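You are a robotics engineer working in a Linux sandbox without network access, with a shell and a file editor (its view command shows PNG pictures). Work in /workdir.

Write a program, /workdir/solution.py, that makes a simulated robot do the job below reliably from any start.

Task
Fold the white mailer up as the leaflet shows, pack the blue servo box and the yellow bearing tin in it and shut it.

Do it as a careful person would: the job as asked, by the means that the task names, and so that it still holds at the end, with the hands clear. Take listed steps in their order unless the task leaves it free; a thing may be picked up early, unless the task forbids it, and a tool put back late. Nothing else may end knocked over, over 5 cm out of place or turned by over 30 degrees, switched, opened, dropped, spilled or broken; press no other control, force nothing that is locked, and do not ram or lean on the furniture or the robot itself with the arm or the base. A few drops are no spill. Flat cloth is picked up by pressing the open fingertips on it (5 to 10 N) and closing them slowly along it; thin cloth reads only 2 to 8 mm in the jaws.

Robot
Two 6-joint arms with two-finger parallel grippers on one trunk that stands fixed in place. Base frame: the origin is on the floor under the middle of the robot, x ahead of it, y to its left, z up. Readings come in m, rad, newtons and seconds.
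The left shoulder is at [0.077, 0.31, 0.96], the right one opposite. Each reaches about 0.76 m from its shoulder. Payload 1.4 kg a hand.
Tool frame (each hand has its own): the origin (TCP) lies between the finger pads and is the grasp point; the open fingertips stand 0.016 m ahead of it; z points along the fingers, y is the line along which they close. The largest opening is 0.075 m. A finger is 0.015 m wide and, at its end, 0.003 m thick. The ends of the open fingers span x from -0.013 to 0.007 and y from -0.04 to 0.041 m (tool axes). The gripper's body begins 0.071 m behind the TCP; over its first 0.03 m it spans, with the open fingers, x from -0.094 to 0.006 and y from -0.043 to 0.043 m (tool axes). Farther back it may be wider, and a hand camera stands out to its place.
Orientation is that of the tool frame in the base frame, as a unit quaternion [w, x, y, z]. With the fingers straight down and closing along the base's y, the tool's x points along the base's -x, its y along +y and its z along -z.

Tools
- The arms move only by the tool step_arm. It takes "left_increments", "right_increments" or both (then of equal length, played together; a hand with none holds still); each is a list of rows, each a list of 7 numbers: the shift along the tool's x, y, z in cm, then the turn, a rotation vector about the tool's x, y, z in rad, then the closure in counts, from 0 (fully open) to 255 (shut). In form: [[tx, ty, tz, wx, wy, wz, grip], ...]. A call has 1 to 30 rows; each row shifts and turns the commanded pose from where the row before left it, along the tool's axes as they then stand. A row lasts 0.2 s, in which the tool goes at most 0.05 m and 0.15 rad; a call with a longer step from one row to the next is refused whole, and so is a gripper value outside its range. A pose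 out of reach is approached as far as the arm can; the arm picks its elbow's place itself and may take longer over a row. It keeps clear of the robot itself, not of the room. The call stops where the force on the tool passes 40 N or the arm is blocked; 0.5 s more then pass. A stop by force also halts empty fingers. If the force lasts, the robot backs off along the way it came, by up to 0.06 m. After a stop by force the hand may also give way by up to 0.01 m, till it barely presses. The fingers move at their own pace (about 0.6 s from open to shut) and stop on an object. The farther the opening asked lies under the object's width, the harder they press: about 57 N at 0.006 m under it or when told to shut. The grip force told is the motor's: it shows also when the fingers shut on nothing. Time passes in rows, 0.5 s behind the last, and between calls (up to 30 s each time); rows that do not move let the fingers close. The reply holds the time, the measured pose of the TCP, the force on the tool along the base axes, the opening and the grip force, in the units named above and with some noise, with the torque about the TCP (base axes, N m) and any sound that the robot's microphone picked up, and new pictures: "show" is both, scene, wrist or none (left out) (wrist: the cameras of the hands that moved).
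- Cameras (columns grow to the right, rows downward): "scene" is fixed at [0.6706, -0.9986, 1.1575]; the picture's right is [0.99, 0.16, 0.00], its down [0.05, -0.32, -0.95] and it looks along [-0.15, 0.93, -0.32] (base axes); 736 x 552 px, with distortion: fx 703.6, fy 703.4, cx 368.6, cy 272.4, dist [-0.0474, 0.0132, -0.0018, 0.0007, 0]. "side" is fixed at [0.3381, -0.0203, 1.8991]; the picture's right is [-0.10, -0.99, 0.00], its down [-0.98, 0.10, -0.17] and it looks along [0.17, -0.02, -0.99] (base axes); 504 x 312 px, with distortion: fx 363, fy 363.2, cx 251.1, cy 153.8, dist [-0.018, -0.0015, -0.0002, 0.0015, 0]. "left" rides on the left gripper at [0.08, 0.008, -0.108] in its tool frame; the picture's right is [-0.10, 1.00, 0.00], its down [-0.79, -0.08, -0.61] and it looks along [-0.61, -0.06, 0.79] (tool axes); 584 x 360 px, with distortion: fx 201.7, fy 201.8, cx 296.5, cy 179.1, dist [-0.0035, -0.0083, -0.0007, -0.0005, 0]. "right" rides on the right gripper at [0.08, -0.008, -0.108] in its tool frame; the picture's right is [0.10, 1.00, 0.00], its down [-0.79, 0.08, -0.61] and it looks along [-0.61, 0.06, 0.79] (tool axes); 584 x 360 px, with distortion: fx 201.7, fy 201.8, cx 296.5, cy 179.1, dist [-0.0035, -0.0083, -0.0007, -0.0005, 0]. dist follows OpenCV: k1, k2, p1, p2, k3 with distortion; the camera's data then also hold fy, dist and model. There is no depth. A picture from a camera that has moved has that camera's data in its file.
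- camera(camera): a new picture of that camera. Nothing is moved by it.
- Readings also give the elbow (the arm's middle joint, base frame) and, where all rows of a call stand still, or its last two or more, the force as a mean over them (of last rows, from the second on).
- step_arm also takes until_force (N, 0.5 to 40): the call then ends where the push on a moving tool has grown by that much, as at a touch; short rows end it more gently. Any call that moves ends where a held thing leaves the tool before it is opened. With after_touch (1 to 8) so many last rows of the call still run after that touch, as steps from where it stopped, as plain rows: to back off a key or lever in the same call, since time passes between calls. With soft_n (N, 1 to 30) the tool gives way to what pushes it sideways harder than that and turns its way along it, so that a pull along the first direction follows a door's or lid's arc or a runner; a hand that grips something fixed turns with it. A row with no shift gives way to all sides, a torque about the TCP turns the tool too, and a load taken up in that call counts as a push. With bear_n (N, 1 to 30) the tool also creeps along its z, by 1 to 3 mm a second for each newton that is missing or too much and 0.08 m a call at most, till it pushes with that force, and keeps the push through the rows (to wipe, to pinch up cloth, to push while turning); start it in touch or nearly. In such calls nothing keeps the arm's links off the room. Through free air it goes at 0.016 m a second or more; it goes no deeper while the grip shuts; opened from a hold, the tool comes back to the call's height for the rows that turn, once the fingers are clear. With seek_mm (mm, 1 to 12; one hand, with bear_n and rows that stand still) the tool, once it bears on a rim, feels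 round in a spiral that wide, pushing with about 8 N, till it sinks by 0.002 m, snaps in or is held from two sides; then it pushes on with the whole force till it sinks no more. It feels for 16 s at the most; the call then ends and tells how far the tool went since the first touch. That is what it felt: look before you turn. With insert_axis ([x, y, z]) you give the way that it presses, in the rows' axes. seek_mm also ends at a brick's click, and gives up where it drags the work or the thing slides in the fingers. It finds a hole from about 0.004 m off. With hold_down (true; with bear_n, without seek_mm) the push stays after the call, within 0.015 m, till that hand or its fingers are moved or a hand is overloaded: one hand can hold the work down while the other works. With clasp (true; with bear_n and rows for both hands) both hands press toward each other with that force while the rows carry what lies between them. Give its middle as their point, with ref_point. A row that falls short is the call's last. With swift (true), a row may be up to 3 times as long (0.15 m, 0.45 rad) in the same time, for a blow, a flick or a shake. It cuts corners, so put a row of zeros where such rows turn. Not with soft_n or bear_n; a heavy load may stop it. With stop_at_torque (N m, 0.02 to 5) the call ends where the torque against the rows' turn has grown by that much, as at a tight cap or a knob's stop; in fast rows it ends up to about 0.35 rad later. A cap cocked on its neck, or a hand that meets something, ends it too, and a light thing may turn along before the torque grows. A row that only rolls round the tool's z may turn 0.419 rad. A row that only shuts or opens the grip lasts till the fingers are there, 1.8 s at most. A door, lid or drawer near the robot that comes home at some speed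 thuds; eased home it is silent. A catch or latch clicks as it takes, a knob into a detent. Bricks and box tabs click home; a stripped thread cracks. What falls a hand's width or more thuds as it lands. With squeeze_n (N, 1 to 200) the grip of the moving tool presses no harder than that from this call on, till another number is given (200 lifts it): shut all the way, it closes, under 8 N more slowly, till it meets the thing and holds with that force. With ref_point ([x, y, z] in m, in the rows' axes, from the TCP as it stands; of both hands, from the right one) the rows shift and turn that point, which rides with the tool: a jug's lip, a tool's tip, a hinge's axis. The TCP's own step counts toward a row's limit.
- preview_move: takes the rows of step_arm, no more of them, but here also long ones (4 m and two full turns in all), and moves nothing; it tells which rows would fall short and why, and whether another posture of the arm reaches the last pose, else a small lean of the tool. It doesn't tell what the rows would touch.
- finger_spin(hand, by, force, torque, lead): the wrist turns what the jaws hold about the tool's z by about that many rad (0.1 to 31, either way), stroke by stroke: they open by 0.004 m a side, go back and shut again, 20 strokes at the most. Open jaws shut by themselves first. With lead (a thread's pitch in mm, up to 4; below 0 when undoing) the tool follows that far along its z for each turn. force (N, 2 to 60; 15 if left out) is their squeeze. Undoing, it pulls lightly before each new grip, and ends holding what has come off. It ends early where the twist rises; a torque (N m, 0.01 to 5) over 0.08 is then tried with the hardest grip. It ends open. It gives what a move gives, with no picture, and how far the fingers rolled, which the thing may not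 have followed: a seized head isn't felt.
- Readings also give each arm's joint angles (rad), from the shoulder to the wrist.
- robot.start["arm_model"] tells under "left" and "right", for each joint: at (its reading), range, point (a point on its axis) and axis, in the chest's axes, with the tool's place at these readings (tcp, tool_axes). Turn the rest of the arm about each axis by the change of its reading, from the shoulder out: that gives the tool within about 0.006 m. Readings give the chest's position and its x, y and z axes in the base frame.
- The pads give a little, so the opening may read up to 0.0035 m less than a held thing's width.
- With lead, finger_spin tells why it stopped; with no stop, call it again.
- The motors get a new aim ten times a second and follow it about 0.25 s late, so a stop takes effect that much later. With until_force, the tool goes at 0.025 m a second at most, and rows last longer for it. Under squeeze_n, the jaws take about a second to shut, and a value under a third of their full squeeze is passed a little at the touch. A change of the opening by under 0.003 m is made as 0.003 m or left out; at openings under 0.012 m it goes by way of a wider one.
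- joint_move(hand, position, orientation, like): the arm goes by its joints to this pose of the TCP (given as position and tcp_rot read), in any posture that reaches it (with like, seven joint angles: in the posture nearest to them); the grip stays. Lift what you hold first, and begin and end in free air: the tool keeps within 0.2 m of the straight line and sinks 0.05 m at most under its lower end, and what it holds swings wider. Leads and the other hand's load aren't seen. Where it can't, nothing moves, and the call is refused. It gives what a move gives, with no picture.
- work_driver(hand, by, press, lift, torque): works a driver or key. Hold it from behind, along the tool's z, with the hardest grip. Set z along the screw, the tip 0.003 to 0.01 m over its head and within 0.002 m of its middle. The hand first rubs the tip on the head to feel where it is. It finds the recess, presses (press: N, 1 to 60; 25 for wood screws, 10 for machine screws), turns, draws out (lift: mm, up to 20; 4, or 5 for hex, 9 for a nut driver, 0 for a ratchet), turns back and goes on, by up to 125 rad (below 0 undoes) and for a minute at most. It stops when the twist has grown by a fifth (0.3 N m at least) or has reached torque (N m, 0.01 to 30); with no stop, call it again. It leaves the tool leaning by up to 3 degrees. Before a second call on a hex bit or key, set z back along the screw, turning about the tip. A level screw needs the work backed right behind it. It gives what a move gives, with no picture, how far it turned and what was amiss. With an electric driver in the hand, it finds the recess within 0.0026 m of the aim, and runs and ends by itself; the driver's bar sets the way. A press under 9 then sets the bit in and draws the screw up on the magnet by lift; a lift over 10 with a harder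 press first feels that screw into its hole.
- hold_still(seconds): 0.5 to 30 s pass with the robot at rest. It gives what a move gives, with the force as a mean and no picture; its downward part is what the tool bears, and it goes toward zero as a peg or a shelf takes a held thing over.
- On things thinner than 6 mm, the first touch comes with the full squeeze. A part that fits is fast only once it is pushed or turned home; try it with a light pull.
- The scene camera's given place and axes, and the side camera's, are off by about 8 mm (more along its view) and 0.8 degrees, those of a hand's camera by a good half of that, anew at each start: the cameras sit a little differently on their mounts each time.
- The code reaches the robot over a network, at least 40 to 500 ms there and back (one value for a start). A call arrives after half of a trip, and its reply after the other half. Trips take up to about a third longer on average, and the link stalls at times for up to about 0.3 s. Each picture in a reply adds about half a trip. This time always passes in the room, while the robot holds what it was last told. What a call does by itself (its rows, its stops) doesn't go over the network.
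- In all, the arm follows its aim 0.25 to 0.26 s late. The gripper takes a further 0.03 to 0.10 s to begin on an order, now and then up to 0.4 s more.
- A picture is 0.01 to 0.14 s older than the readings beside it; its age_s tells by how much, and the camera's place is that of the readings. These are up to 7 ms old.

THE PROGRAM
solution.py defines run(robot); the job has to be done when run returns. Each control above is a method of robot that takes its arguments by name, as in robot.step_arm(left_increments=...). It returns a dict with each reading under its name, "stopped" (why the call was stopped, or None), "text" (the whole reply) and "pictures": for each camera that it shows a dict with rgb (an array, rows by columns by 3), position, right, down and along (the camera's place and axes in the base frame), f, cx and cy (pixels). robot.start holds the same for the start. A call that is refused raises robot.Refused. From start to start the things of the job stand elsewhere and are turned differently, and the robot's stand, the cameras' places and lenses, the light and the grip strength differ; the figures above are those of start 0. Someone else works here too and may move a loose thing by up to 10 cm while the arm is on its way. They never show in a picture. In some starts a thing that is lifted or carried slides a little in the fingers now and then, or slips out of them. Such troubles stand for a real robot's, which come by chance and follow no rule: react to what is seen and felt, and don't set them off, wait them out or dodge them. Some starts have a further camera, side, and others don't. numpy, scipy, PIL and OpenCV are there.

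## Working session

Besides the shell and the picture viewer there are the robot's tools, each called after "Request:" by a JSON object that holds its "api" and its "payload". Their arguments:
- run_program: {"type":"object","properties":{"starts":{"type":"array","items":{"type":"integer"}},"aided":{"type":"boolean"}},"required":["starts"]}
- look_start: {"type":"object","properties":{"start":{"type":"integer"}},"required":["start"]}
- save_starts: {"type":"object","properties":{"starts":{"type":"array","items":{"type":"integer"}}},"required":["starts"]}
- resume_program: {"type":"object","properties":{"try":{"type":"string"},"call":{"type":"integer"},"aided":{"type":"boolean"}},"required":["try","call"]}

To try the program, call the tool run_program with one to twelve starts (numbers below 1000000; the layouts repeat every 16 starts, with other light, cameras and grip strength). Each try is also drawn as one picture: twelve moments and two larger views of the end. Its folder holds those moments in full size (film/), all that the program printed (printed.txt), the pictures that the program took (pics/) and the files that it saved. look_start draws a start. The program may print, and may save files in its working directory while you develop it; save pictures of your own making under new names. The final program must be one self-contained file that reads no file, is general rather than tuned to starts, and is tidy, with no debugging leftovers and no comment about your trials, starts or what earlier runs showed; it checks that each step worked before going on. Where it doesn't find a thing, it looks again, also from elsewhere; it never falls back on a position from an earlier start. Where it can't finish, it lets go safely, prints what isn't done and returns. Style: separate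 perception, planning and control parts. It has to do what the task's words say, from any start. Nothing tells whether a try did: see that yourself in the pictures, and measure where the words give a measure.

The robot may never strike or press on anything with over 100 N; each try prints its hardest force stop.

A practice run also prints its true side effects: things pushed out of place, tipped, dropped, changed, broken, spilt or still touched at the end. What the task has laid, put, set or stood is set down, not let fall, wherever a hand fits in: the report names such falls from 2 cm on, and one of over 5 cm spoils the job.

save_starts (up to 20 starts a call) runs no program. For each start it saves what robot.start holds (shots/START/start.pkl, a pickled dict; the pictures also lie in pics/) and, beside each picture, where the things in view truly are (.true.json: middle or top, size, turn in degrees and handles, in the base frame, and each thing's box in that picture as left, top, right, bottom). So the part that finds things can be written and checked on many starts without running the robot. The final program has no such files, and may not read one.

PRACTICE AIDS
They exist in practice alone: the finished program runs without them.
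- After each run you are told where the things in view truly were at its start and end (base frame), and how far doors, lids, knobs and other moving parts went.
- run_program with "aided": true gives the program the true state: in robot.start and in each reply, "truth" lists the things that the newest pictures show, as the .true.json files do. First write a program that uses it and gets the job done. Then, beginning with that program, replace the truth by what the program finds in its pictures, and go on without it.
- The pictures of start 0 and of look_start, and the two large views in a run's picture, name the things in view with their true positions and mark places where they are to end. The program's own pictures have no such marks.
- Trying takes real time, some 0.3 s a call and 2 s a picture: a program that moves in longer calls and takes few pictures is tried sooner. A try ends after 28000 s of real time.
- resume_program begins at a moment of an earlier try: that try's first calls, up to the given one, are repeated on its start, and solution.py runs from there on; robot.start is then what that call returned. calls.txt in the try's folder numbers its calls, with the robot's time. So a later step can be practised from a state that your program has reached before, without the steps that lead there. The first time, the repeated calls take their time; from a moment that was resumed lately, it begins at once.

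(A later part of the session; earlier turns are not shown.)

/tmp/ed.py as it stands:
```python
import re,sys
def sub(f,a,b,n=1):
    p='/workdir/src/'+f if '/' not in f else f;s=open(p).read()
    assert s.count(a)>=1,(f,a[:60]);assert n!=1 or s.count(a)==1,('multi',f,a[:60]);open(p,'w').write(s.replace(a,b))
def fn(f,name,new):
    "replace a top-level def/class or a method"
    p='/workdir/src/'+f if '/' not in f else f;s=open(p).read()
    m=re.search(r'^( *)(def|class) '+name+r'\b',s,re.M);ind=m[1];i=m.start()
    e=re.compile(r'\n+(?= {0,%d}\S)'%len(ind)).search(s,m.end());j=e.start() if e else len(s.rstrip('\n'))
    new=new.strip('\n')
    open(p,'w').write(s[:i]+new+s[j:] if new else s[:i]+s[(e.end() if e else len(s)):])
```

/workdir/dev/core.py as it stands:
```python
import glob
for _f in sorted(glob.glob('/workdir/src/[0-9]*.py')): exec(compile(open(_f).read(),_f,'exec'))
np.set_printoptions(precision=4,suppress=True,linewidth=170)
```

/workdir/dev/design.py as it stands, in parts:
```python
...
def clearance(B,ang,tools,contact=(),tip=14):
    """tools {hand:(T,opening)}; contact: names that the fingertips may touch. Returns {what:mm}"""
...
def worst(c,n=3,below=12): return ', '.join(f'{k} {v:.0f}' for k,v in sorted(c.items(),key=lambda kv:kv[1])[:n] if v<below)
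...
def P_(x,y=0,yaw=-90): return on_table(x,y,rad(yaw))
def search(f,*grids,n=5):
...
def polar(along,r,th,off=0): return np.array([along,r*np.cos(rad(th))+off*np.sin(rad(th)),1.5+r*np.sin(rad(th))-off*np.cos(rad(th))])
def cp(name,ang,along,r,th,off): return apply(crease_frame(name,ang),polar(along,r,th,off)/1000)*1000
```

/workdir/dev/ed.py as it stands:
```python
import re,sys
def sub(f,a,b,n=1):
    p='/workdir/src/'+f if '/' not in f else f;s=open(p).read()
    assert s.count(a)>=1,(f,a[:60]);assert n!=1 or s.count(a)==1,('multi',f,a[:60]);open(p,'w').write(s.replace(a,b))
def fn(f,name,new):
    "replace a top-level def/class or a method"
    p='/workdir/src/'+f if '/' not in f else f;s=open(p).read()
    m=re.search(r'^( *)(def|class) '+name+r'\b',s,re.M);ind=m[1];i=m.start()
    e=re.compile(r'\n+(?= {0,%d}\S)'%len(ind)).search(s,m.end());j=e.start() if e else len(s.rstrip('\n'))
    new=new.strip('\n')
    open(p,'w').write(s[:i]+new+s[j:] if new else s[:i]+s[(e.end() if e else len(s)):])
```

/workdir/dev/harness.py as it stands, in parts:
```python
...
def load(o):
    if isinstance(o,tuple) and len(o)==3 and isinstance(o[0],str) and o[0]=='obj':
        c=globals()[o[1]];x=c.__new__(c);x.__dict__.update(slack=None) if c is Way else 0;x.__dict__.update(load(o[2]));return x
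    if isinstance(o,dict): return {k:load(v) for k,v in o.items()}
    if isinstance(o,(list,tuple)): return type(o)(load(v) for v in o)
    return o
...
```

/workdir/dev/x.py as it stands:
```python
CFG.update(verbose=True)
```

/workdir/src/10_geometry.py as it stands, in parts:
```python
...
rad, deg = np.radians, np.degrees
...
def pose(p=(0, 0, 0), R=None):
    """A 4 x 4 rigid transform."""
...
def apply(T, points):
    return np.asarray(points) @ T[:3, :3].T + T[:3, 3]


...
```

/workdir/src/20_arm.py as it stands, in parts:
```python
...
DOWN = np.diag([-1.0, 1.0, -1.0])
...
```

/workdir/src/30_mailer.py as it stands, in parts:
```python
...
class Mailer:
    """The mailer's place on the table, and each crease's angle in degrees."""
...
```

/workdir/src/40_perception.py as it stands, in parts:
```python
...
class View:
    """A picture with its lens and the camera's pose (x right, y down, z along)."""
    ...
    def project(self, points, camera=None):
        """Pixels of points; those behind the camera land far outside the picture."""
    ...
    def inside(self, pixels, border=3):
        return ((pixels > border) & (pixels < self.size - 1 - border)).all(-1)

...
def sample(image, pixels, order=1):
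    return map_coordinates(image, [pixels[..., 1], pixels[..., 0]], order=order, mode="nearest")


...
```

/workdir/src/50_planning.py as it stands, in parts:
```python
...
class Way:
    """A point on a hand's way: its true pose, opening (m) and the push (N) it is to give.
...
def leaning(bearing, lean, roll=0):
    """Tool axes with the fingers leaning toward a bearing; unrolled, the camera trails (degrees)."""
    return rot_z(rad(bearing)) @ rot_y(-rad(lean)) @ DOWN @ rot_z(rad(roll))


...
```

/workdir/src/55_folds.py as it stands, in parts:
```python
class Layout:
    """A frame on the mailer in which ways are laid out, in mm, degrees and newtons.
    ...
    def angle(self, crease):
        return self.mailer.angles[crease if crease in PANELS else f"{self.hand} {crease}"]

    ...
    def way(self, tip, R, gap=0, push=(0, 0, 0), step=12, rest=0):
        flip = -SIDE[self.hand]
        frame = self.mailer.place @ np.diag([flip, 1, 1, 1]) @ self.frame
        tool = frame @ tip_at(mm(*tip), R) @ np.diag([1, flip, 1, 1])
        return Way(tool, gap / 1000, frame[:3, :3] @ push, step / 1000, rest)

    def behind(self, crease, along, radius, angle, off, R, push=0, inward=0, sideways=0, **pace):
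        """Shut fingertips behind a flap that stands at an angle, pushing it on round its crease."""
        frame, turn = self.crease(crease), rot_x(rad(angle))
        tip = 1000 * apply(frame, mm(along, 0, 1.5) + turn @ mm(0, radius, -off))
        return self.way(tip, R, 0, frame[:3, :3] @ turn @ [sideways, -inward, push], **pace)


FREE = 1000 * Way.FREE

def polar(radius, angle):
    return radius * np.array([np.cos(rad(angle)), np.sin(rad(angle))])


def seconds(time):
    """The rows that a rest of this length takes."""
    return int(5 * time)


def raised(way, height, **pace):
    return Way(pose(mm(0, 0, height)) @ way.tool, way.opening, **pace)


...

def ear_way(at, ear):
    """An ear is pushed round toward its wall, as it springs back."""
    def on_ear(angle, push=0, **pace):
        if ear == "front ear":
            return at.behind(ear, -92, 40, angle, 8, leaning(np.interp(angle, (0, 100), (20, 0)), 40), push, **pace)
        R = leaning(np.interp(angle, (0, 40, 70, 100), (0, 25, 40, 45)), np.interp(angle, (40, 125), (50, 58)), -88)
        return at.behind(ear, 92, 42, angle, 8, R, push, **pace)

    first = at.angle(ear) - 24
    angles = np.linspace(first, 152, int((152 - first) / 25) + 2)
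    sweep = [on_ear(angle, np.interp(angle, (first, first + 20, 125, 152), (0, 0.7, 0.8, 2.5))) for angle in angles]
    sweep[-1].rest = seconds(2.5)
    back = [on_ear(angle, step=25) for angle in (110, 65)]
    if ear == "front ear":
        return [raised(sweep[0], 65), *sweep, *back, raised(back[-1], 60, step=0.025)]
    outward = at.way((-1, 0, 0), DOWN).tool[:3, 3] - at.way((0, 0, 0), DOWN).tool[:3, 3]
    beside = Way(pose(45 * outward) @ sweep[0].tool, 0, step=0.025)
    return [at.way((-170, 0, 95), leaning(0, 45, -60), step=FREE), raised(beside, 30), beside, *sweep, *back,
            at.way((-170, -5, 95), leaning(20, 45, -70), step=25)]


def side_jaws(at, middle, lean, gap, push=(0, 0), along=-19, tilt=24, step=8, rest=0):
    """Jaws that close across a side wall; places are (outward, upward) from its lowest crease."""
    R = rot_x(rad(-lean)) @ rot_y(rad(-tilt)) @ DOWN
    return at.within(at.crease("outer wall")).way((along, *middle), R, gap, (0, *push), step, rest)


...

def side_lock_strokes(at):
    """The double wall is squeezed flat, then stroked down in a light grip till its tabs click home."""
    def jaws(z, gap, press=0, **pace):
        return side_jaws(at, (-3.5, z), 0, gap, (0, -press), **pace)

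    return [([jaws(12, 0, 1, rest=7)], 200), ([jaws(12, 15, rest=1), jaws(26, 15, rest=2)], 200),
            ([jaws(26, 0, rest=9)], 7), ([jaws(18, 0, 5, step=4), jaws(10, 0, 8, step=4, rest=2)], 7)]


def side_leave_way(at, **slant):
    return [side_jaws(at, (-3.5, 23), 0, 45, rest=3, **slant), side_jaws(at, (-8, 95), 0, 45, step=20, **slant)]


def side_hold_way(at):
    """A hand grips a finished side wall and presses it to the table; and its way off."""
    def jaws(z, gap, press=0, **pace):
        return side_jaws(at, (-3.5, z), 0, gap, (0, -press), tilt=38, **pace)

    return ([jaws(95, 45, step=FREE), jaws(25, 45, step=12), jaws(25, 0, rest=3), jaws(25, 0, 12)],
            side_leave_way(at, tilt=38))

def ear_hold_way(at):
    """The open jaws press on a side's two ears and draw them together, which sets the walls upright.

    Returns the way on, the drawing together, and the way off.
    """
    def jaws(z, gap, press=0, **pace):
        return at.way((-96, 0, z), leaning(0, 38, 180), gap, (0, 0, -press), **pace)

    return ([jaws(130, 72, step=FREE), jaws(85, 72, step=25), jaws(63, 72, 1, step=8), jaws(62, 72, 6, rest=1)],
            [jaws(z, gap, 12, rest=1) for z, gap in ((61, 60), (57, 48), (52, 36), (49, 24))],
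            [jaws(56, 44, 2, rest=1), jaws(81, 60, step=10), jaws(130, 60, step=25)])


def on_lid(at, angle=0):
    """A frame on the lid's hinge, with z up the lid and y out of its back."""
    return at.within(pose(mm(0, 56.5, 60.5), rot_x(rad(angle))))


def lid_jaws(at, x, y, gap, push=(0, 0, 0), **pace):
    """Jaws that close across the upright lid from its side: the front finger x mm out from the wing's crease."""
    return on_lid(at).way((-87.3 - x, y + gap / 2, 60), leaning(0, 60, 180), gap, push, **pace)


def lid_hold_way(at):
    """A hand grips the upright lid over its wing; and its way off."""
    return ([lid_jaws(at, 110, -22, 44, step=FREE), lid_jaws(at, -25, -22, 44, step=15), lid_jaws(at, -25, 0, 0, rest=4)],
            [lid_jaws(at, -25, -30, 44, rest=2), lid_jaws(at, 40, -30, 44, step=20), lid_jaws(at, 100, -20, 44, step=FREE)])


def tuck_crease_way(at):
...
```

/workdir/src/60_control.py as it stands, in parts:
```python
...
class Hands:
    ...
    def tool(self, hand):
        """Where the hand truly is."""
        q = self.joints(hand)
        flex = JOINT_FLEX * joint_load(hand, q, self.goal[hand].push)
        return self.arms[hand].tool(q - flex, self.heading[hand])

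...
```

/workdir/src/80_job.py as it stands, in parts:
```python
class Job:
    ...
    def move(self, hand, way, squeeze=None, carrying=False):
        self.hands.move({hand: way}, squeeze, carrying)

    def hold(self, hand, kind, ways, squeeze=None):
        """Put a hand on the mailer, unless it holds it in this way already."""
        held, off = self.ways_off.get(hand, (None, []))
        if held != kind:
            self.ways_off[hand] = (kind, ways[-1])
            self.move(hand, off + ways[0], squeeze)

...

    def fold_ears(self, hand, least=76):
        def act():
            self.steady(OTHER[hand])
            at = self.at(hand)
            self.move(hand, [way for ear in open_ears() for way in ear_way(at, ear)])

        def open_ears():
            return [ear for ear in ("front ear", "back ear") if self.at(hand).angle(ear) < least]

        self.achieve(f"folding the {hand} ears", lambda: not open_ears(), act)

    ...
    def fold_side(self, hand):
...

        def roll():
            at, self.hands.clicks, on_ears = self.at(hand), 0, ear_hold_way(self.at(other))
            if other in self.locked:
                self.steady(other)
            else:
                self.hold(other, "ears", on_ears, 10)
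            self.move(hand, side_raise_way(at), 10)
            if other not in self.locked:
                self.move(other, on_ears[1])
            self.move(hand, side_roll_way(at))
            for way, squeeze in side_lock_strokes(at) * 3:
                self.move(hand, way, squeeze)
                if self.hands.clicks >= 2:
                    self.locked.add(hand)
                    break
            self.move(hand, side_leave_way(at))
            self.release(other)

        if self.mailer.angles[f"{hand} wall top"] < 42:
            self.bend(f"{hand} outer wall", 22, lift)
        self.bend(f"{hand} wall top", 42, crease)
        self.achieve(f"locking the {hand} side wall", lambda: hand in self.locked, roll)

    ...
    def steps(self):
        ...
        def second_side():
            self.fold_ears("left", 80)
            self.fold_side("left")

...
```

```bash
cd /workdir; dev/lg 1 150 LOOK
```

```text
#### 086_start1
resumed /workdir/runs/078_start1/ck_ears.pkl 0.0009
 201 lift r[225 -20 86] w11/0 ROW=32 @392,11,-90
 207 crease r[159 -36 6] w3/30 ROW=-0 RWT=65 RIW=11 @392,11,-90
 209 crease r[166 -45 102] w35/0 ROW=11 RWT=50 RIW=25 @392,11,-90
 215 hold l[-94 -3 67] w72/0 LBE=85 @392,11,-90
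 216 roll r[95 -18 64] w61/1 LFE=99 LBE=88 ROW=68 RWT=63 RIW=29 @391,15,-92
 217 roll l[-86 -15 47] w32/0 LFE=111 LBE=85 LLW=20 RBE=88 ROW=59 RWT=66 @396,22,-96
 218 roll r[77 -13 54] w49/9 FW=72 RFE=119 RBE=111 RLW=-3 ROW=91 RWT=26 RIW=80 @396,22,-96
 219 back_off r[90 -42 151] w69/0 BW=92 L=-2 RFE=93 RWT=48 RIW=52 @397,23,-96
 220 back_off l[-94 -17 129] w60/0 LFE=87 LBE=76 RFE=89 ROW=49 RIW=42 @401,14,-94
 226 hold l[-96 -3 65] w72/0 FW=67 BW=80 RBE=82 @401,14,-95
 227 roll r[87 -17 62] w56/0 LFE=92 LBE=80 RBE=87 ROW=80 RWT=52 @401,15,-96
 228 roll l[-93 -13 51] w36/0 LFE=104 LBE=85 @403,15,-98
 230 roll r[81 -12 28] w42/10 FW=72 RBE=90 ROW=89 RWT=26 RIW=113 @404,16,-98
 231 roll r[89 -10 28] w20/51 RWT=40 RIW=121 @404,16,-98
 232 roll r[90 -10 31] w19/35 RWT=45 RIW=117 @405,16,-98 tilt 1
 233 roll r[86 -11 36] w30/9 FW=75 RWT=39 RIW=107 @405,16,-97
 234 roll r[84 -10 31] w30/9 RIW=110 @405,16,-97
 235 roll r[94 -10 28] w9/52 RWT=53 RIW=125 @405,16,-97
 236 roll r[91 -9 32] w17/18 RWT=43 @406,16,-97 tilt 1
 237 roll r[92 -9 33] w18/6 RIW=120 @406,16,-97 tilt 1
 238 roll r[91 -13 12] w17/3 FW=80 RWT=49 @405,16,-97
 239 roll r[95 -15 9] w8/54 RWT=57 @406,15,-97
 240 roll r[92 -16 28] w15/1 LFE=107 LBE=88 LOW=5 @406,15,-97 tilt 5
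 241 roll r[94 -15 29] w12/10 @406,15,-97 tilt 5
 242 roll r[95 -17 12] w10/7 LFE=99 LBE=82 LOW=1 RWT=60 @404,14,-98
 243 roll r[92 -17 95] w45/0 RIW=99 @404,14,-98
 244 release l[-192 -56 139] w1/0 BW=85 LFE=87 RBE=83 ROW=52 RWT=34 RIW=73 @414,7,-99
 250 hold l[-96 -1 64] w72/0 BW=79 LBE=72 @414,7,-99
 251 roll r[81 -17 53] w46/1 RFE=117 RBE=89 ROW=88 RIW=76 @414,7,-99
 252 roll l[-94 4 58] w32/0 FW=83 LLW=10 RFE=89 @414,7,-99
 254 roll r[87 -14 14] w28/0 LBE=76 LLW=15 RWT=52 RIW=109 @413,9,-101
 255 roll r[96 -13 13] w8/58 RWT=57 RIW=122 @413,9,-101
 256 roll r[92 -13 28] w16/0 RIW=114 @413,9,-101 tilt 1
 257 roll r[95 -12 28] w9/29 RIW=120 @413,9,-101 tilt 1
 258 roll r[94 -13 23] w9/27 RWT=60 @413,9,-101
 259 roll r[95 -13 23] w9/27 @413,9,-101
 260 roll r[93 -12 29] w15/0 RIW=113 @413,9,-101 tilt 1
 261 roll r[95 -11 29] w9/33 RIW=119 @413,9,-101 tilt 1
 262 roll r[94 -12 26] w8/33 @413,9,-101
 263 roll r[95 -12 26] w8/32 @413,9,-101
 264 roll r[93 -12 27] w15/0 RIW=112 @413,9,-101 tilt 1
 265 roll r[95 -10 28] w9/20 RIW=118 @413,9,-101 tilt 1
 266 roll r[94 -12 24] w9/20 @413,9,-101
 267 roll r[94 -15 96] w45/0 RWT=57 RIW=90 @413,9,-101
 268 release l[-187 -28 138] w0/44 FW=66 BW=72 L=0 LFE=83 RFE=86 RBE=82 ROW=52 RWT=33 RIW=73 @410,9,-99
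 in achieve
 raise Unfinished(goal)
<run_path>.Unfinished: locking the right side wall

END FW=66 BW=72 LFE=83 LBE=73 LLW=17 LIW=24 RFE=86 RBE=82 ROW=52 RWT=33 RIW=73 @410,9,-99 calls 273 real 191 from 18:05:28
```

```bash
cd /workdir/dev; python3 - <<'E'
from ed import *
F='55_folds.py'
fn(F,'ear_way','''
def ear_way(at, ear):
    """An ear is pushed round toward its wall, as it springs back; low down, so that the wall stays up."""
    def on_ear(angle, push=0, **pace):
        along = np.interp(angle, (30, 100), (86, 71))
        if ear == "front ear":
            return at.behind(ear, -along, 40, angle, 8, leaning(np.interp(angle, (0, 100), (20, -5)), 40), push, **pace)
        R = leaning(np.interp(angle, (0, 40, 70, 100), (0, 25, 40, 45)), 50, -88)
        return at.behind(ear, along + 1, 42, angle, 8, R, push, **pace)

    first = at.angle(ear) - 24
    angles = np.linspace(first, 150, int((150 - first) / 25) + 2)
    sweep = [on_ear(angle, np.interp(angle, (first, first + 20, 125, 150), (0, 0.7, 0.8, 1.8))) for angle in angles]
    sweep[-1].rest = seconds(2.5)
    back = [on_ear(angle, step=25) for angle in (110, 65)]
    if ear == "front ear":
        return [raised(sweep[0], 65), *sweep, *back, raised(back[-1], 75, step=0.025)]
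    outward = at.way((-1, 0, 0), DOWN).tool[:3, 3] - at.way((0, 0, 0), DOWN).tool[:3, 3]
    beside = Way(pose(45 * outward) @ sweep[0].tool, 0, step=0.025)
    return [at.way((-170, 0, 95), leaning(0, 45, -60), step=FREE), raised(beside, 30), beside, *sweep, *back,
            at.way((-170, -5, 95), leaning(20, 45, -70), step=25)]
''')
sub(F,'return at.way((-96, 0, z), leaning(0, 38, 180)','return at.way((-86, 0, z - 2), leaning(0, 38, 180)')
sub('80_job.py','''            self.move(hand, [way for ear in open_ears() for way in ear_way(at, ear)])''','''            for ear in open_ears():
                self.move(hand, ear_way(at, ear))''')
E
cat > t.py <<'E'
from design import *
import core
B=P_(.40);A={'front wall':81,'back wall':83,'left inner wall':24,'right inner wall':24,'left lid wing':13}
at=Layout(Mailer(B,A),'left')
for ear in('front ear','back ear'):
    for k,w in enumerate(core.ear_way(at,ear)):
        c=clearance(B,A,{'left':(w.tool,0)});c.pop('l:left '+ear,0);s=worst(c,4,9)
        if s: print(ear,k,s)
E
sed -i 's/^def polar(/def polar3(/; s/polar(along,r,th,off)\/1000/polar3(along,r,th,off)\/1000/' design.py; python3 t.py
cd ..; echo "CFG.update(verbose=True,stop='ears')" > dev/x.py; dev/mk dev/x.py
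```

```text
back ear 8 l:left inner wall 6
back ear 9 l:left front ear 5, l:left lid wing 7
back ear 10 l:left lid wing -1
back ear 11 l:left front ear 6, l:left inner wall 7
```

```bash
cd /workdir/dev; sed -i 's/(0, 25, 40, 45)), 50, -88)/(0, 25, 40, 45)), np.interp(angle, (110, 150), (50, 57)), -88)/' ../src/55_folds.py; python3 t.py; cd ..; dev/mk dev/x.py
```

```text
back ear 8 l:left inner wall 6
back ear 9 l:left front ear 1, l:left inner wall 7
back ear 10 l:left lid wing 2, l:left inner wall 6, l:left front ear 8
back ear 11 l:left front ear 6, l:left inner wall 7
```

Request:
{"api": "resume_program", "payload": {"try": "078_start1", "call": 180, "aided": true}}

```text
start 1: the program ran to its end; ended at 558 s after 28 calls; force stops 1, the hardest at 40 N; side effects: parcel is still touched; picture: runs/087_start1/film.png
truly, at the start (base frame, m): white mailer middle [0.379, -0.068, 0.741], turned -93.0 degrees; blue servo box middle [0.455, 0.297, 0.75], turned -53.0 degrees; white mailer inside top [0.383, -0.068, 0.743], turned -93.0 degrees; yellow bearing tin middle [0.441, -0.378, 0.748], turned 55.0 degrees; white mailer left front ear middle [0.301, 0.056, 0.741], turned to -0.0 degrees (shut 90.0, open 0.0); white mailer left outer wall middle [0.386, 0.06, 0.741], turned to -0.0 degrees (shut 90.0, open 0.0); white mailer left wall top middle [0.387, 0.093, 0.741], turned to 0.0 degrees (shut 90.0, open 0.0); white mailer left inner wall middle [0.389, 0.125, 0.741], turned to 0.0 degrees (shut 90.0, open 0.0); white mailer front wall middle [0.293, -0.063, 0.741], turned to 0.0 degrees (shut 90.0, open 0.0); white mailer left back ear middle [0.47, 0.047, 0.741], turned to 0.0 degrees (shut 90.0, open 0.0); white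 mailer back wall middle [0.465, -0.073, 0.741], turned to -0.0 degrees (shut 90.0, open 0.0); white mailer right front ear middle [0.287, -0.183, 0.741], turned to -0.0 degrees (shut 90.0, open 0.0); white mailer right inner wall middle [0.368, -0.261, 0.741], turned to 0.0 degrees (shut 90.0, open 0.0); white mailer right outer wall middle [0.371, -0.196, 0.741], turned to -0.0 degrees (shut 90.0, open 0.0); white mailer left lid wing middle [0.556, 0.031, 0.741], turned to 0.0 degrees (shut 90.0, open 0.0); white mailer right wall top middle [0.37, -0.229, 0.741], turned to 0.0 degrees (shut 90.0, open 0.0)
truly, at the end (base frame, m): white mailer middle [0.393, 0.012, 0.741], turned -90.0 degrees; blue servo box middle [0.445, 0.424, 0.75], turned 19.0 degrees; white mailer inside top [0.397, 0.012, 0.743], turned -90.0 degrees; yellow bearing tin middle [0.44, -0.411, 0.748], turned 119.0 degrees; white mailer left back ear middle [0.432, 0.11, 0.775], turned to 82.0 degrees (shut 90.0, open 0.0); white mailer left front ear middle [0.353, 0.109, 0.775], turned to 84.4 degrees (shut 90.0, open 0.0); white mailer back wall middle [0.457, 0.012, 0.77], turned to 74.6 degrees (shut 90.0, open 0.0); white mailer front wall middle [0.329, 0.011, 0.77], turned to 75.7 degrees (shut 90.0, open 0.0); white mailer left outer wall middle [0.392, 0.14, 0.741], turned to 0.0 degrees (shut 90.0, open 0.0); white mailer left wall top middle [0.392, 0.173, 0.742], turned to 1.2 degrees (shut 90.0, open 0.0); white mailer lid middle [0.479, 0.012, 0.852], turned to 0.4 degrees (shut 90.0, open 0.0); white mailer left lid wing middle [0.469, 0.119, 0.855], turned to 26.7 degrees (shut 90.0, open 0.0); white mailer right inner wall middle [0.394, -0.179, 0.754], turned to 23.7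 degrees (shut 90.0, open 0.0); white mailer left inner wall middle [0.392, 0.202, 0.754], turned to 24.0 degrees (shut 90.0, open 0.0); white mailer right front ear middle [0.354, -0.085, 0.775], turned to 87.4 degrees (shut 90.0, open 0.0); white mailer right back ear middle [0.434, -0.087, 0.775], turned to 81.7 degrees (shut 90.0, open 0.0)
truly, parts that move: white mailer left front ear turns from 90 (shut) to 0 (open) degrees: -0 at the start, -12.7 to 136.9 on the way, 84.4 at the end; white mailer left outer wall turns from 90 (shut) to 0 (open) degrees: -0 at the start, -0.1 to 0.5 on the way, 0 at the end; white mailer left wall top turns from 90 (shut) to 0 (open) degrees: 0 at the start, -0.2 to 4 on the way, 1.2 at the end; white mailer left inner wall turns from 90 (shut) to 0 (open) degrees: 0 at the start, -0.4 to 49.6 on the way, 24 at the end; white mailer front wall turns from 90 (shut) to 0 (open) degrees: 0 at the start, 0 to 94.7 on the way, 75.7 at the end; white mailer left back ear turns from 90 (shut) to 0 (open) degrees: 0 at the start, -25 to 82 on the way, 82 at the end; white mailer back wall turns from 90 (shut) to 0 (open) degrees: -0 at the start, -0.1 to 147.4 on the way, 74.6 at the end; white mailer right front ear turns from 90 (shut) to 0 (open) degrees: -0 at the start, -12.7 to 115.9 on the way, 87.4 at the end
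While folding the left ears: the left hand was held back.
```

```bash
cd /workdir; dev/lg 1 150
```

```text
#### 087_start1
resumed /workdir/runs/078_start1/ck_walls.pkl 0.0007
 181 act l[-128 -46 29] w0/0 FW=95 LFE=32 @391,11,-90
 182 back_off l[-167 -39 115] w20/0 FW=82 LFE=13 @391,11,-90
 183 back_off r[38 -27 103] w0/33 @393,12,-90
LOOK 188 back_off: LFE=13 @393,12,-90
 189 hold r[35 4 9] w0/33 @393,12,-90
 191 act l[-119 -28 103] w0/11 FW=76 LFE=84 @393,12,-90
 193 act l[-171 -7 95] w0/12 BW=75 LBE=82 @393,12,-90
LOOK 197 fold_ears: FW=75 BW=75 LFE=84 LBE=82 @393,12,-90
 198 release r[190 -25 139] w0/33 @393,12,-90
 199 hold l[-36 7 11] w0/11 @393,12,-90
 201 act r[119 -31 106] w0/33 RFE=88 @393,12,-90
 203 act r[170 -5 96] w0/33 RBE=82 @393,12,-90
LOOK 207 fold_ears: RFE=88 RBE=82 @393,12,-90
== ears call 208 t=558
END FW=76 BW=75 LFE=84 LBE=82 LLW=27 LIW=24 RFE=87 RBE=82 RIW=24 @393,12,-90 calls 208 real 92 from 18:18:58
```

```bash
cd /workdir/dev; cat > t.py <<'E'
from design import *
import core
B=P_(.40);A={'front wall':81,'back wall':83,'left inner wall':24,'right inner wall':24,'left lid wing':15,'left front ear':80}
at=Layout(Mailer(B,A),'left')
for ang in(-25,0,30,60,90,120,142):
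    def f(b,l,r):
        w=at.behind('back ear',73,44,ang,8,leaning(b,l,r))
        for bw in(83,90):
            c=clearance(B,{**A,'left back ear':ang,'back wall':bw if ang<70 else 83},{'left':(w.tool,0)},contact=('left back ear',));c['l:left back ear']=c.get('l:left back ear',99)+4;yield c
    print(ang);search(f,(-20,-5,10,25,40,55),(38,44,50,56),(-110,-88,-65),n=3)
E
python3 t.py | cut -c1-130
```

```text
-25
7 (-20, 44, -88) l:left back ear 7, l:table 21, l:left outer wall 22
7 (10, 44, -65) l:left back ear 7, l:left lid wing 15, l:table 20, l:left outer wall 21
7 (-5, 56, -65) l:left back ear 7, l:table 15, l:left outer wall 21
0
10 (-20, 44, -110) l:left back ear 10, l:left outer wall 13, l:table 14, l:left wall top 20
10 (-20, 50, -65) l:left back ear 10, l:left outer wall 10, l:left wall top 18, l:table 20
10 (-20, 56, -65) l:left outer wall 10, l:left back ear 11, l:table 17, l:left wall top 18
30
13 (-20, 50, -88) l:left outer wall 13, l:left inner wall 14, l:left back ear 15, l:left lid wing 20
12 (-20, 44, -110) l:left lid wing 12, l:left inner wall 13, l:left outer wall 13, l:left back ear 14
12 (-20, 56, -88) l:left inner wall 12, l:left outer wall 13, l:left back ear 16, l:table 19
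60
11 (40, 50, -65) l:left back ear 11, l:left inner wall 12, l:left lid wing 14, l:left outer wall 14
11 (40, 38, -110) l:left inner wall 11, l:left back ear 11, l:left lid wing 11, l:left outer wall 15
10 (25, 44, -88) l:left lid wing 10, l:left back ear 12, l:left inner wall 13, l:left outer wall 16
90
9 (40, 44, -88) l:left front ear 9, l:left lid wing 13, l:left back ear 15, l:left inner wall 15
8 (25, 50, -88) l:left inner wall 8, l:left lid wing 9, l:left front ear 12, l:left outer wall 17
7 (40, 56, -65) l:left front ear 7, l:left inner wall 14, l:left outer wall 15, l:left lid wing 15
120
1 (25, 56, -88) l:left lid wing 1, l:left front ear 5, l:left inner wall 10, l:floor 17
0 (10, 50, -110) l:left lid wing -0, l:left inner wall 2, l:table 9, l:left front ear 10
0 (25, 50, -88) l:left lid wing -0, l:left front ear 5, l:floor 17, l:left inner wall 18
142
0 (10, 44, -110) l:left lid wing -0, l:back wall 1, l:lid 8, l:left back ear 9
0 (10, 38, -110) l:left lid wing -0, l:back wall 0, l:lid 2, l:left back ear 7
0 (10, 50, -110) l:left lid wing -0, l:back wall 3, l:table 8, l:left inner wall 8
```

```bash
cd /workdir/dev; python3 - <<'E'
from ed import *
F='55_folds.py'
sub(F,'''        along = np.interp(angle, (30, 100), (86, 71))
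''','')
sub(F,'at.behind(ear, -along, 40,','at.behind(ear, -72, 42,')
sub(F,'np.interp(angle, (0, 40, 70, 100), (0, 25, 40, 45)), np.interp(angle, (110, 150), (50, 57)), -88)','np.interp(angle, (0, 60, 90), (-5, 28, 40)), np.interp(angle, (90, 140), (45, 55)), -88)')
sub(F,'along + 1, 42,','73, 43,')
sub(F,'np.linspace(first, 150, int((150 - first) / 25) + 2)','np.linspace(first, 143, int((143 - first) / 25) + 2)')
sub(F,'(first, first + 20, 125, 150), (0, 0.7, 0.8, 1.8)','(first, first + 20, 120, 143), (0, 0.7, 0.8, 1.3)')
sub(F,'''    sweep[-1].rest = seconds(2.5)
''','''    sweep[-1].rest, sweep[np.searchsorted(angles, 50)].slack = seconds(2.5), 0.02
''')
sub('80_job.py','least=76','least=70')
sub('80_job.py','self.fold_ears("left", 80)','self.fold_ears("left", 74)')
E
cat > t.py <<'E'
from design import *
import core
B=P_(.40);A={'front wall':81,'back wall':83,'left inner wall':24,'right inner wall':24,'left lid wing':13}
for ear in('front ear','back ear'):
    at=Layout(Mailer(B,A),'left')
    for k,w in enumerate(core.ear_way(at,ear)):
        c=clearance(B,A,{'left':(w.tool,0)});c.pop('l:left '+ear,0);s=worst(c,4,8)
        if s: print(ear,k,s)
    A['left front ear']=80
E
python3 t.py; cd ..; echo "CFG.update(verbose=True,stop='right')" > dev/x.py;sed -i 's/for way, squeeze in side_lock_strokes(at) \* 3/for way, squeeze in side_lock_strokes(at) * 2/' src/80_job.py; sed -i 's/lambda: hand in self.locked, roll)/lambda: hand in self.locked, roll, tries=1)/' src/80_job.py; dev/mk dev/x.py
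```

```text
back ear 5 l:left inner wall 8
back ear 8 l:left front ear 7
back ear 9 l:left front ear -1, l:left lid wing 7
back ear 10 l:left front ear -1, l:left lid wing 1
back ear 11 l:left front ear 1
```

Request:
{"api": "resume_program", "payload": {"try": "078_start1", "call": 180, "aided": true}}

```text
start 1: the program ran to its end; ended at 624 s after 54 calls; force stops 0; side effects: none; picture: runs/088_start1/film.png
truly, at the start (base frame, m): white mailer middle [0.379, -0.068, 0.741], turned -93.0 degrees; blue servo box middle [0.455, 0.297, 0.75], turned -53.0 degrees; white mailer inside top [0.383, -0.068, 0.743], turned -93.0 degrees; yellow bearing tin middle [0.441, -0.378, 0.748], turned 55.0 degrees; white mailer left front ear middle [0.301, 0.056, 0.741], turned to -0.0 degrees (shut 90.0, open 0.0); white mailer left outer wall middle [0.386, 0.06, 0.741], turned to -0.0 degrees (shut 90.0, open 0.0); white mailer left wall top middle [0.387, 0.093, 0.741], turned to 0.0 degrees (shut 90.0, open 0.0); white mailer left inner wall middle [0.389, 0.125, 0.741], turned to 0.0 degrees (shut 90.0, open 0.0); white mailer front wall middle [0.293, -0.063, 0.741], turned to 0.0 degrees (shut 90.0, open 0.0); white mailer left back ear middle [0.47, 0.047, 0.741], turned to 0.0 degrees (shut 90.0, open 0.0); white mailer back wall middle [0.465, -0.073, 0.741], turned to -0.0 degrees (shut 90.0, open 0.0); white mailer right front ear middle [0.287, -0.183, 0.741], turned to -0.0 degrees (shut 90.0, open 0.0); white mailer right inner wall middle [0.368, -0.261, 0.741], turned to 0.0 degrees (shut 90.0, open 0.0); white mailer right outer wall middle [0.371, -0.196, 0.741], turned to -0.0 degrees (shut 90.0, open 0.0); white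 mailer left lid wing middle [0.556, 0.031, 0.741], turned to 0.0 degrees (shut 90.0, open 0.0); white mailer right wall top middle [0.37, -0.229, 0.741], turned to 0.0 degrees (shut 90.0, open 0.0)
truly, at the end (base frame, m): white mailer middle [0.394, 0.016, 0.741], turned -92.0 degrees; blue servo box middle [0.445, 0.424, 0.75], turned 19.0 degrees; white mailer inside top [0.398, 0.016, 0.743], turned -92.0 degrees; yellow bearing tin middle [0.44, -0.411, 0.748], turned 119.0 degrees; white mailer right wall top middle [0.389, -0.12, 0.79], turned to 46.6 degrees (shut 90.0, open 0.0); white mailer right inner wall middle [0.39, -0.093, 0.803], turned to 63.1 degrees (shut 90.0, open 0.0); white mailer left inner wall middle [0.4, 0.206, 0.755], turned to 23.9 degrees (shut 90.0, open 0.0); white mailer left lid wing middle [0.475, 0.121, 0.855], turned to 19.9 degrees (shut 90.0, open 0.0); white mailer left front ear middle [0.354, 0.118, 0.776], turned to 76.8 degrees (shut 90.0, open 0.0); white mailer right lid wing middle [0.475, -0.096, 0.853], turned to -1.2 degrees (shut 90.0, open 0.0); white mailer left wall top middle [0.399, 0.177, 0.742], turned to 0.3 degrees (shut 90.0, open 0.0); white mailer right outer wall middle [0.39, -0.102, 0.764], turned to 49.4 degrees (shut 90.0, open 0.0); white mailer right front ear middle [0.348, -0.082, 0.776], turned to 80.0 degrees (shut 90.0, open 0.0); white mailer left back ear middle [0.437, 0.116, 0.775], turned to 75.8 degrees (shut 90.0, open 0.0); white mailer left outer wall middle [0.398, 0.144, 0.742], turned to 0.7 degrees (shut 90.0, open 0.0); white mailer right back ear middle [0.43, -0.086, 0.775], turned to 76.5 degrees (shut 90.0, open 0.0)
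truly, parts that move: white mailer left front ear turns from 90 (shut) to 0 (open) degrees: -0 at the start, -12.7 to 79.2 on the way, 76.8 at the end; white mailer left outer wall turns from 90 (shut) to 0 (open) degrees: -0 at the start, -0 to 1.3 on the way, 0.7 at the end; white mailer left wall top turns from 90 (shut) to 0 (open) degrees: 0 at the start, 0 to 0.4 on the way, 0.3 at the end; white mailer left inner wall turns from 90 (shut) to 0 (open) degrees: 0 at the start, 0 to 24.1 on the way, 23.9 at the end; white mailer front wall turns from 90 (shut) to 0 (open) degrees: 0 at the start, 0 to 94.4 on the way, 70.4 at the end; white mailer left back ear turns from 90 (shut) to 0 (open) degrees: 0 at the start, -9.4 to 89.8 on the way, 75.8 at the end; white mailer back wall turns from 90 (shut) to 0 (open) degrees: -0 at the start, -0 to 91.5 on the way, 75.9 at the end; white mailer right front ear turns from 90 (shut) to 0 (open) degrees: -0 at the start, -12.7 to 89.6 on the way, 80 at the end
```

```bash
cd /workdir; dev/lg 1 150 LOOK
```

```text
#### 088_start1
resumed /workdir/runs/078_start1/ck_walls.pkl 0.0007
 182 act l[-120 -25 95] w0/0 FW=79 LFE=79 @391,11,-90
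 184 act l[-169 -5 94] w0/0 BW=78 LBE=76 @391,11,-90
 189 release r[190 -26 139] w0/33 @392,11,-90
 190 hold l[-36 7 10] w0/0 @392,11,-90
 192 act r[120 -26 103] w0/33 RFE=80 @392,11,-90
 194 act r[171 -4 96] w0/33 FW=75 RFE=77 RBE=76 @392,11,-90
== ears call 199 t=535
 201 lift r[225 -19 85] w11/0 RFE=82 RBE=83 ROW=32 @392,11,-90
 207 crease r[158 -35 6] w3/29 RBE=76 ROW=-0 RWT=65 RIW=11 @392,11,-90
 209 crease r[166 -44 101] w35/0 ROW=11 RWT=50 RIW=25 @392,11,-90
 215 hold l[-86 -1 63] w72/0 LLW=24 @392,11,-90
 216 roll r[92 -18 63] w59/1 RBE=84 ROW=74 RWT=60 RIW=29 @392,11,-90
 217 roll l[-84 4 56] w26/0 LLW=12 RFE=86 RBE=89 RLW=-2 @392,11,-90
 219 roll r[89 -11 15] w29/0 FW=84 BW=91 LBE=83 LLW=16 RFE=89 ROW=89 RWT=80 RIW=82 @391,14,-92
 220 roll r[96 -13 16] w8/58 LBE=87 RWT=68 RIW=112 @393,16,-92
 221 roll r[95 -14 27] w16/1 RIW=105 @393,16,-92 tilt 1
 222 roll r[96 -13 27] w10/5 RIW=109 @393,16,-92 tilt 1
 223 roll r[94 -13 14] w11/6 @393,16,-92
 224 roll r[96 -14 13] w9/58 @393,16,-92
 225 roll r[96 -15 26] w15/0 LBE=90 @393,16,-92 tilt 1
 226 roll r[96 -14 27] w9/10 @393,16,-92 tilt 1
 227 roll r[95 -15 10] w10/4 @393,16,-92
 228 roll r[96 -17 93] w45/0 RIW=87 @393,16,-92
 229 release l[-182 -34 137] w0/0 FW=70 BW=76 LLW=20 RFE=80 RBE=76 ROW=49 RWT=47 RIW=63 @394,16,-92
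 in achieve
 raise Unfinished(goal)
<run_path>.Unfinished: locking the right side wall

END FW=70 BW=76 LFE=77 LBE=76 LLW=20 LIW=24 RFE=80 RBE=76 ROW=49 RWT=47 RIW=63 @394,16,-92 calls 234 real 193 from 18:22:23
```

```bash
cd /workdir/dev; cat > t.py <<'E'
from core import *
import pickle
S=pickle.load(open('/workdir/runs/080_start12/shots.pkl','rb'));s=S[0];B=s['place']
x,y=np.meshgrid(np.arange(60,245,.25),np.arange(70,-70,-.25))
for sg in(1,):
    P=apply(B,np.stack([sg*x/1000,y/1000,0*x+.003],-1));best=[]
    for n,p in s['pics']:
        v=View(p);px=v.project(P);d=np.linalg.norm(v.pose[:3,3]-P[280,370])
        if v.inside(px).mean()>.95 and sample(v.dark,px,0).mean()<.03: best.append((d,cv2.remap(v.rgb,px[...,0].astype('f4'),px[...,1].astype('f4'),cv2.INTER_CUBIC)))
    best.sort(key=lambda b:b[0]);print([round(b[0],2) for b in best])
    im=np.mean([b[1].astype(float) for b in best[:4]],0);im=np.clip((im-60)*1.5,0,255).astype('u1')
    for X in(91.4,98.3,157.3,164.2,219.8,222.8,225.8):
        for r in(0,545): cv2.line(im,(int((X-60)*4),r),(int((X-60)*4),r+15),(255,0,0),1)
    for Y in(-40,-20,0,20,40): cv2.line(im,(720,int((70-Y)*4)),(739,int((70-Y)*4)),(255,0,0),1)
    cv2.line(im,(int((222.8-60)*4),260),(int((222.8-60)*4),300),(255,0,0),1)
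cv2.imwrite('/tmp/a.png',im[...,::-1])
E
python3 t.py; grep -h -B3 -A2 click /workdir/runs/07[0-7]*/log.txt /workdir/runs/06*/log.txt | sed 's/  */ /g' | cut -c1-150 | head -40
```

```text
[]
down [-6.3 29.8] [ 2.7 29.8] 9.0 19.7 18.0 90.0 71.8 108.4 270.2 BW=84 FW=84 @409,-6,-90
up [-11.6 28.3] [ 8.4 28.2] 20.0 0.0 -2.0 89.8 69.7 108.9 268.4 BW=84 FW=84 @409,-6,-90
7 [-7.2 29.9] [ 2. 29.8] 9.2 6.9 0.0 89.9 69.7 110.4 270.0 BW=84 FW=84 @409,-6,-90
 #188 heard: click, click
down [-7.9 28.2] [ 1.6 28.2] 9.5 7.1 12.0 89.7 80.8 99.6 270.1 BW=86 FW=86 @409,-6,-90
down [-9. 17.4] [ 0.2 17.3] 9.2 7.4 12.0 89.6 82.2 98.2 270.0 BW=88 FW=88 @409,-7,-90
--
(90, 78, 78) [-28 24] [ 0 21] 29 1 [-1 1] 90/99/54 FW=88 RBE=90 RFE=93 @409,-6,-90
full [-10 17] [-2 17] 8 55 [-1 2] 90/71/110 FW=88 RBE=90 RFE=90 @409,-5,-90
loose [-11 25] [ 3 25] 14 0 [ 0 -3] 90/80/100 FW=88 RBE=90 RFE=90 @409,-5,-90
 #227 heard: click, click
light [-10 26] [-1 26] 9 22 [0 0] 90/80/100 FW=88 RBE=90 RFE=90 @409,-5,-90
down [-11 24] [-2 24] 9 22 [ 1 21] 90/80/100 FW=89 RBE=90 RFE=90 @409,-5,-90
numpy/_core/fromnumeric.py:3860: RuntimeWarning: Mean of empty slice.
  return _methods._mean(a, axis=axis, dtype=dtype,
numpy/_core/_methods.py:144: RuntimeWarning: invalid value encountered in scalar divide
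  ret = ret.dtype.type(ret / rcount)
/workdir/dev/t.py:11: RuntimeWarning: invalid value encountered in cast
  im=np.mean([b[1].astype(float) for b in best[:4]],0);im=np.clip((im-60)*1.5,0,255).astype('u1')
Traceback (most recent call last):
  File "/workdir/dev/t.py", line 13, in <module>
    for r in(0,545): cv2.line(im,(int((X-60)*4),r),(int((X-60)*4),r+15),(255,0,0),1)
                     ~~~~~~~~^^^^^^^^^^^^^^^^^^^^^^^^^^^^^^^^^^^^^^^^^^^^^^^^^^^^^^^
cv2.error: OpenCV(4.12.0) :-1: error: (-5:Bad argument) in function 'line'
> Overload resolution failed:
>  - img is not a numpy array, neither a scalar
>  - Expected Ptr<cv::UMat> for argument 'img'
```

View /tmp/a.png

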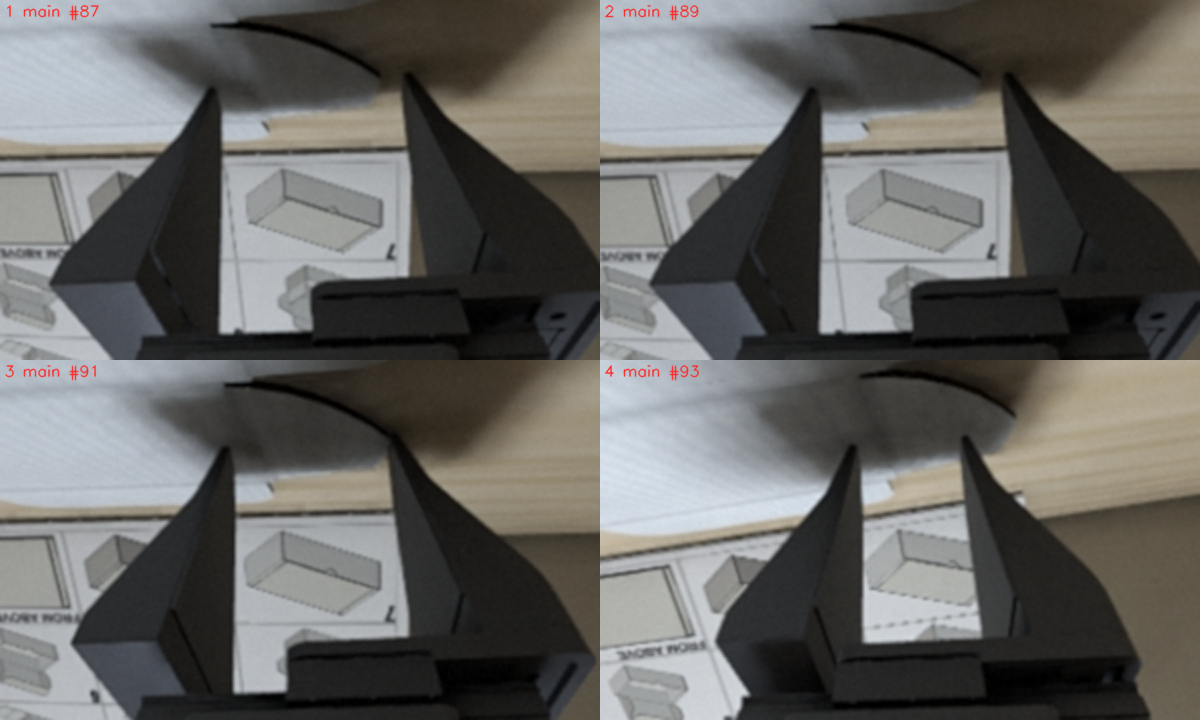

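```bash
cd /workdir/dev; cat > t.py <<'E'
from core import *
import pickle,glob
x,y=np.meshgrid(np.arange(200,240,.1),np.arange(60,0,-.1));out=[]
for X in(200,75):
  ims=[]
  for r in glob.glob('/workdir/runs/080_*'):
    S=pickle.load(open(r+'/shots.pkl','rb'))
    if not S: continue
    s=S[0];B=s['place']
    for sg in(1,-1):
      for sy in(1,-1):
        P=apply(B,np.stack([sg*(x-200+X)/1000,sy*y/1000,0*x+.003],-1))
        for n,p in s['pics']:
            d=np.linalg.norm(p['position']-P[300,200])
            if d>.27: continue
            v=View(p);px=v.project(P)
            if v.inside(px).all() and sample(v.dark,px,0).mean()<.01:
                im=cv2.remap(v.rgb,px[...,0].astype('f4'),px[...,1].astype('f4'),cv2.INTER_CUBIC).astype('f4');ims.append(im/np.median(im[:,:100]))
  print(len(ims));im=np.clip((np.median(ims,0)-.4)*330,0,255).astype('u1')
  for t in range(0,41,5): cv2.line(im,(t*10,0),(t*10,12),(255,0,0),1)
  out.append(im)
cv2.imwrite('/tmp/a.png',np.hstack(out)[...,::-1])
E
python3 t.py
```

```text
4
66
```

View /tmp/a.png

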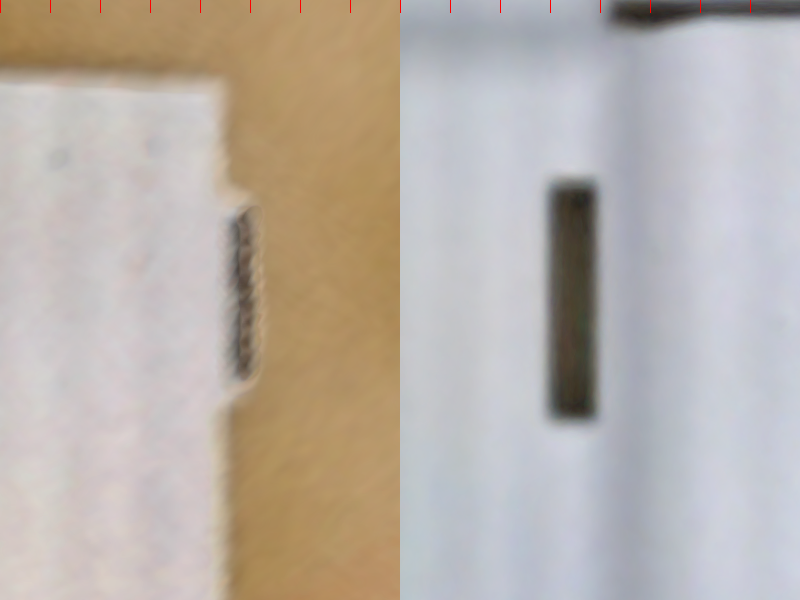

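```bash
cd /workdir/dev; python3 - <<'E'
from ed import *
F='55_folds.py'
fn(F,'ear_hold_way','''

def ear_hold_way(at):
    """The open jaws press on a side's two ears and draw them together, which sets the walls upright.

    Returns the way on, the drawing together, and the way off.
    """
    front, back = (58 * np.cos(rad(at.angle(wall))) for wall in ("front wall", "back wall"))

    def jaws(z, gap, press=0, **pace):
        return at.way((-86, (back - front) / 2 * gap / 75, z), leaning(0, 38, 180), gap, (0, 0, -press), **pace)

    return ([jaws(128, 75, step=FREE), jaws(83, 75, step=25), jaws(61, 75, 1, step=8), jaws(60, 75, 7, rest=1)],
            [jaws(60, 75, 14), jaws(59, 62, 14, rest=2), jaws(57, 48, 14, rest=2), jaws(55, 30, 14, rest=4)],
            [jaws(55, 55, 2, rest=1), jaws(80, 60, step=10), jaws(128, 60, step=25)])


def ear_pull_way(at, ear):
    """The jaws take an ear and pull it toward the other one, which sets its wall upright."""
    side = 1 if ear == "back ear" else -1

    def jaws(along, z, gap, pull=0, **pace):
        way = side_jaws(at, (1, z), 0, gap, (0, -pull / 2), along=side * along, tilt=20, **pace)
        way.push += at.way((0, 0, 0), DOWN, push=(0, -side * pull, 0)).push
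        return way

    return [jaws(30, 100, 40, step=FREE), jaws(30, 42, 40, step=15), jaws(30, 42, 0, rest=4),
            jaws(22, 38, 0, 5, rest=3), jaws(24, 39, 0), jaws(24, 39, 40, rest=2), jaws(24, 100, 40, step=20)]
''')
sub(F,'\n\n\n\ndef ear_hold','\n\n\ndef ear_hold',0) if '\n\n\n\ndef ear_hold' in open('/workdir/src/'+F).read() else sub(F,'tilt=38))\n\ndef ear_hold','tilt=38))\n\n\ndef ear_hold')
fn(F,'side_lock_strokes','''
def side_lock_strokes(at):
    """The double wall is closed at its foot, then stroked down in a light grip till its tabs click home.

    Each stroke comes with its squeeze; a hard one would lift the wall's top.
    """
    def jaws(z, gap, press=0, **pace):
        return side_jaws(at, (-3.5, z), 0, gap, (0, -press), **pace)

    return [([jaws(12, 0, 2, rest=10)], 7), ([jaws(12, 17, rest=2), jaws(27, 17, rest=1), jaws(27, 0, rest=7)], 10),
            ([jaws(20, 0, 7, step=4), jaws(13, 0, 12, step=4, rest=2), jaws(12, 0, 3)], 10)]
''')
J='80_job.py'
sub(J,'self.hold(other, "ears", on_ears, 10)','self.hold(other, "ears", on_ears, 4)')
sub(J,'''            for way, squeeze in side_lock_strokes(at) * 2:
                self.move(hand, way, squeeze)
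                if self.hands.clicks >= 2:
                    self.locked.add(hand)
                    break
''','''            if not lock(at) and other not in self.locked:
                self.move(other, self.ways_off.pop(other)[1])
                for ear in ("front ear", "back ear"):
                    self.move(other, ear_pull_way(self.at(other), ear), 20)
            if lock(at) or lock(at):
                self.locked.add(hand)
''')
sub(J,'''        def roll():
''','''        def lock(at):
            for way, squeeze in side_lock_strokes(at):
                if self.hands.clicks < 2:
                    self.move(hand, way, squeeze)
            return self.hands.clicks >= 2

        def roll():
''')
E
cd ..; echo "CFG.update(verbose=True)" > dev/x.py; dev/mk dev/x.py
```

```text
(no output)
```

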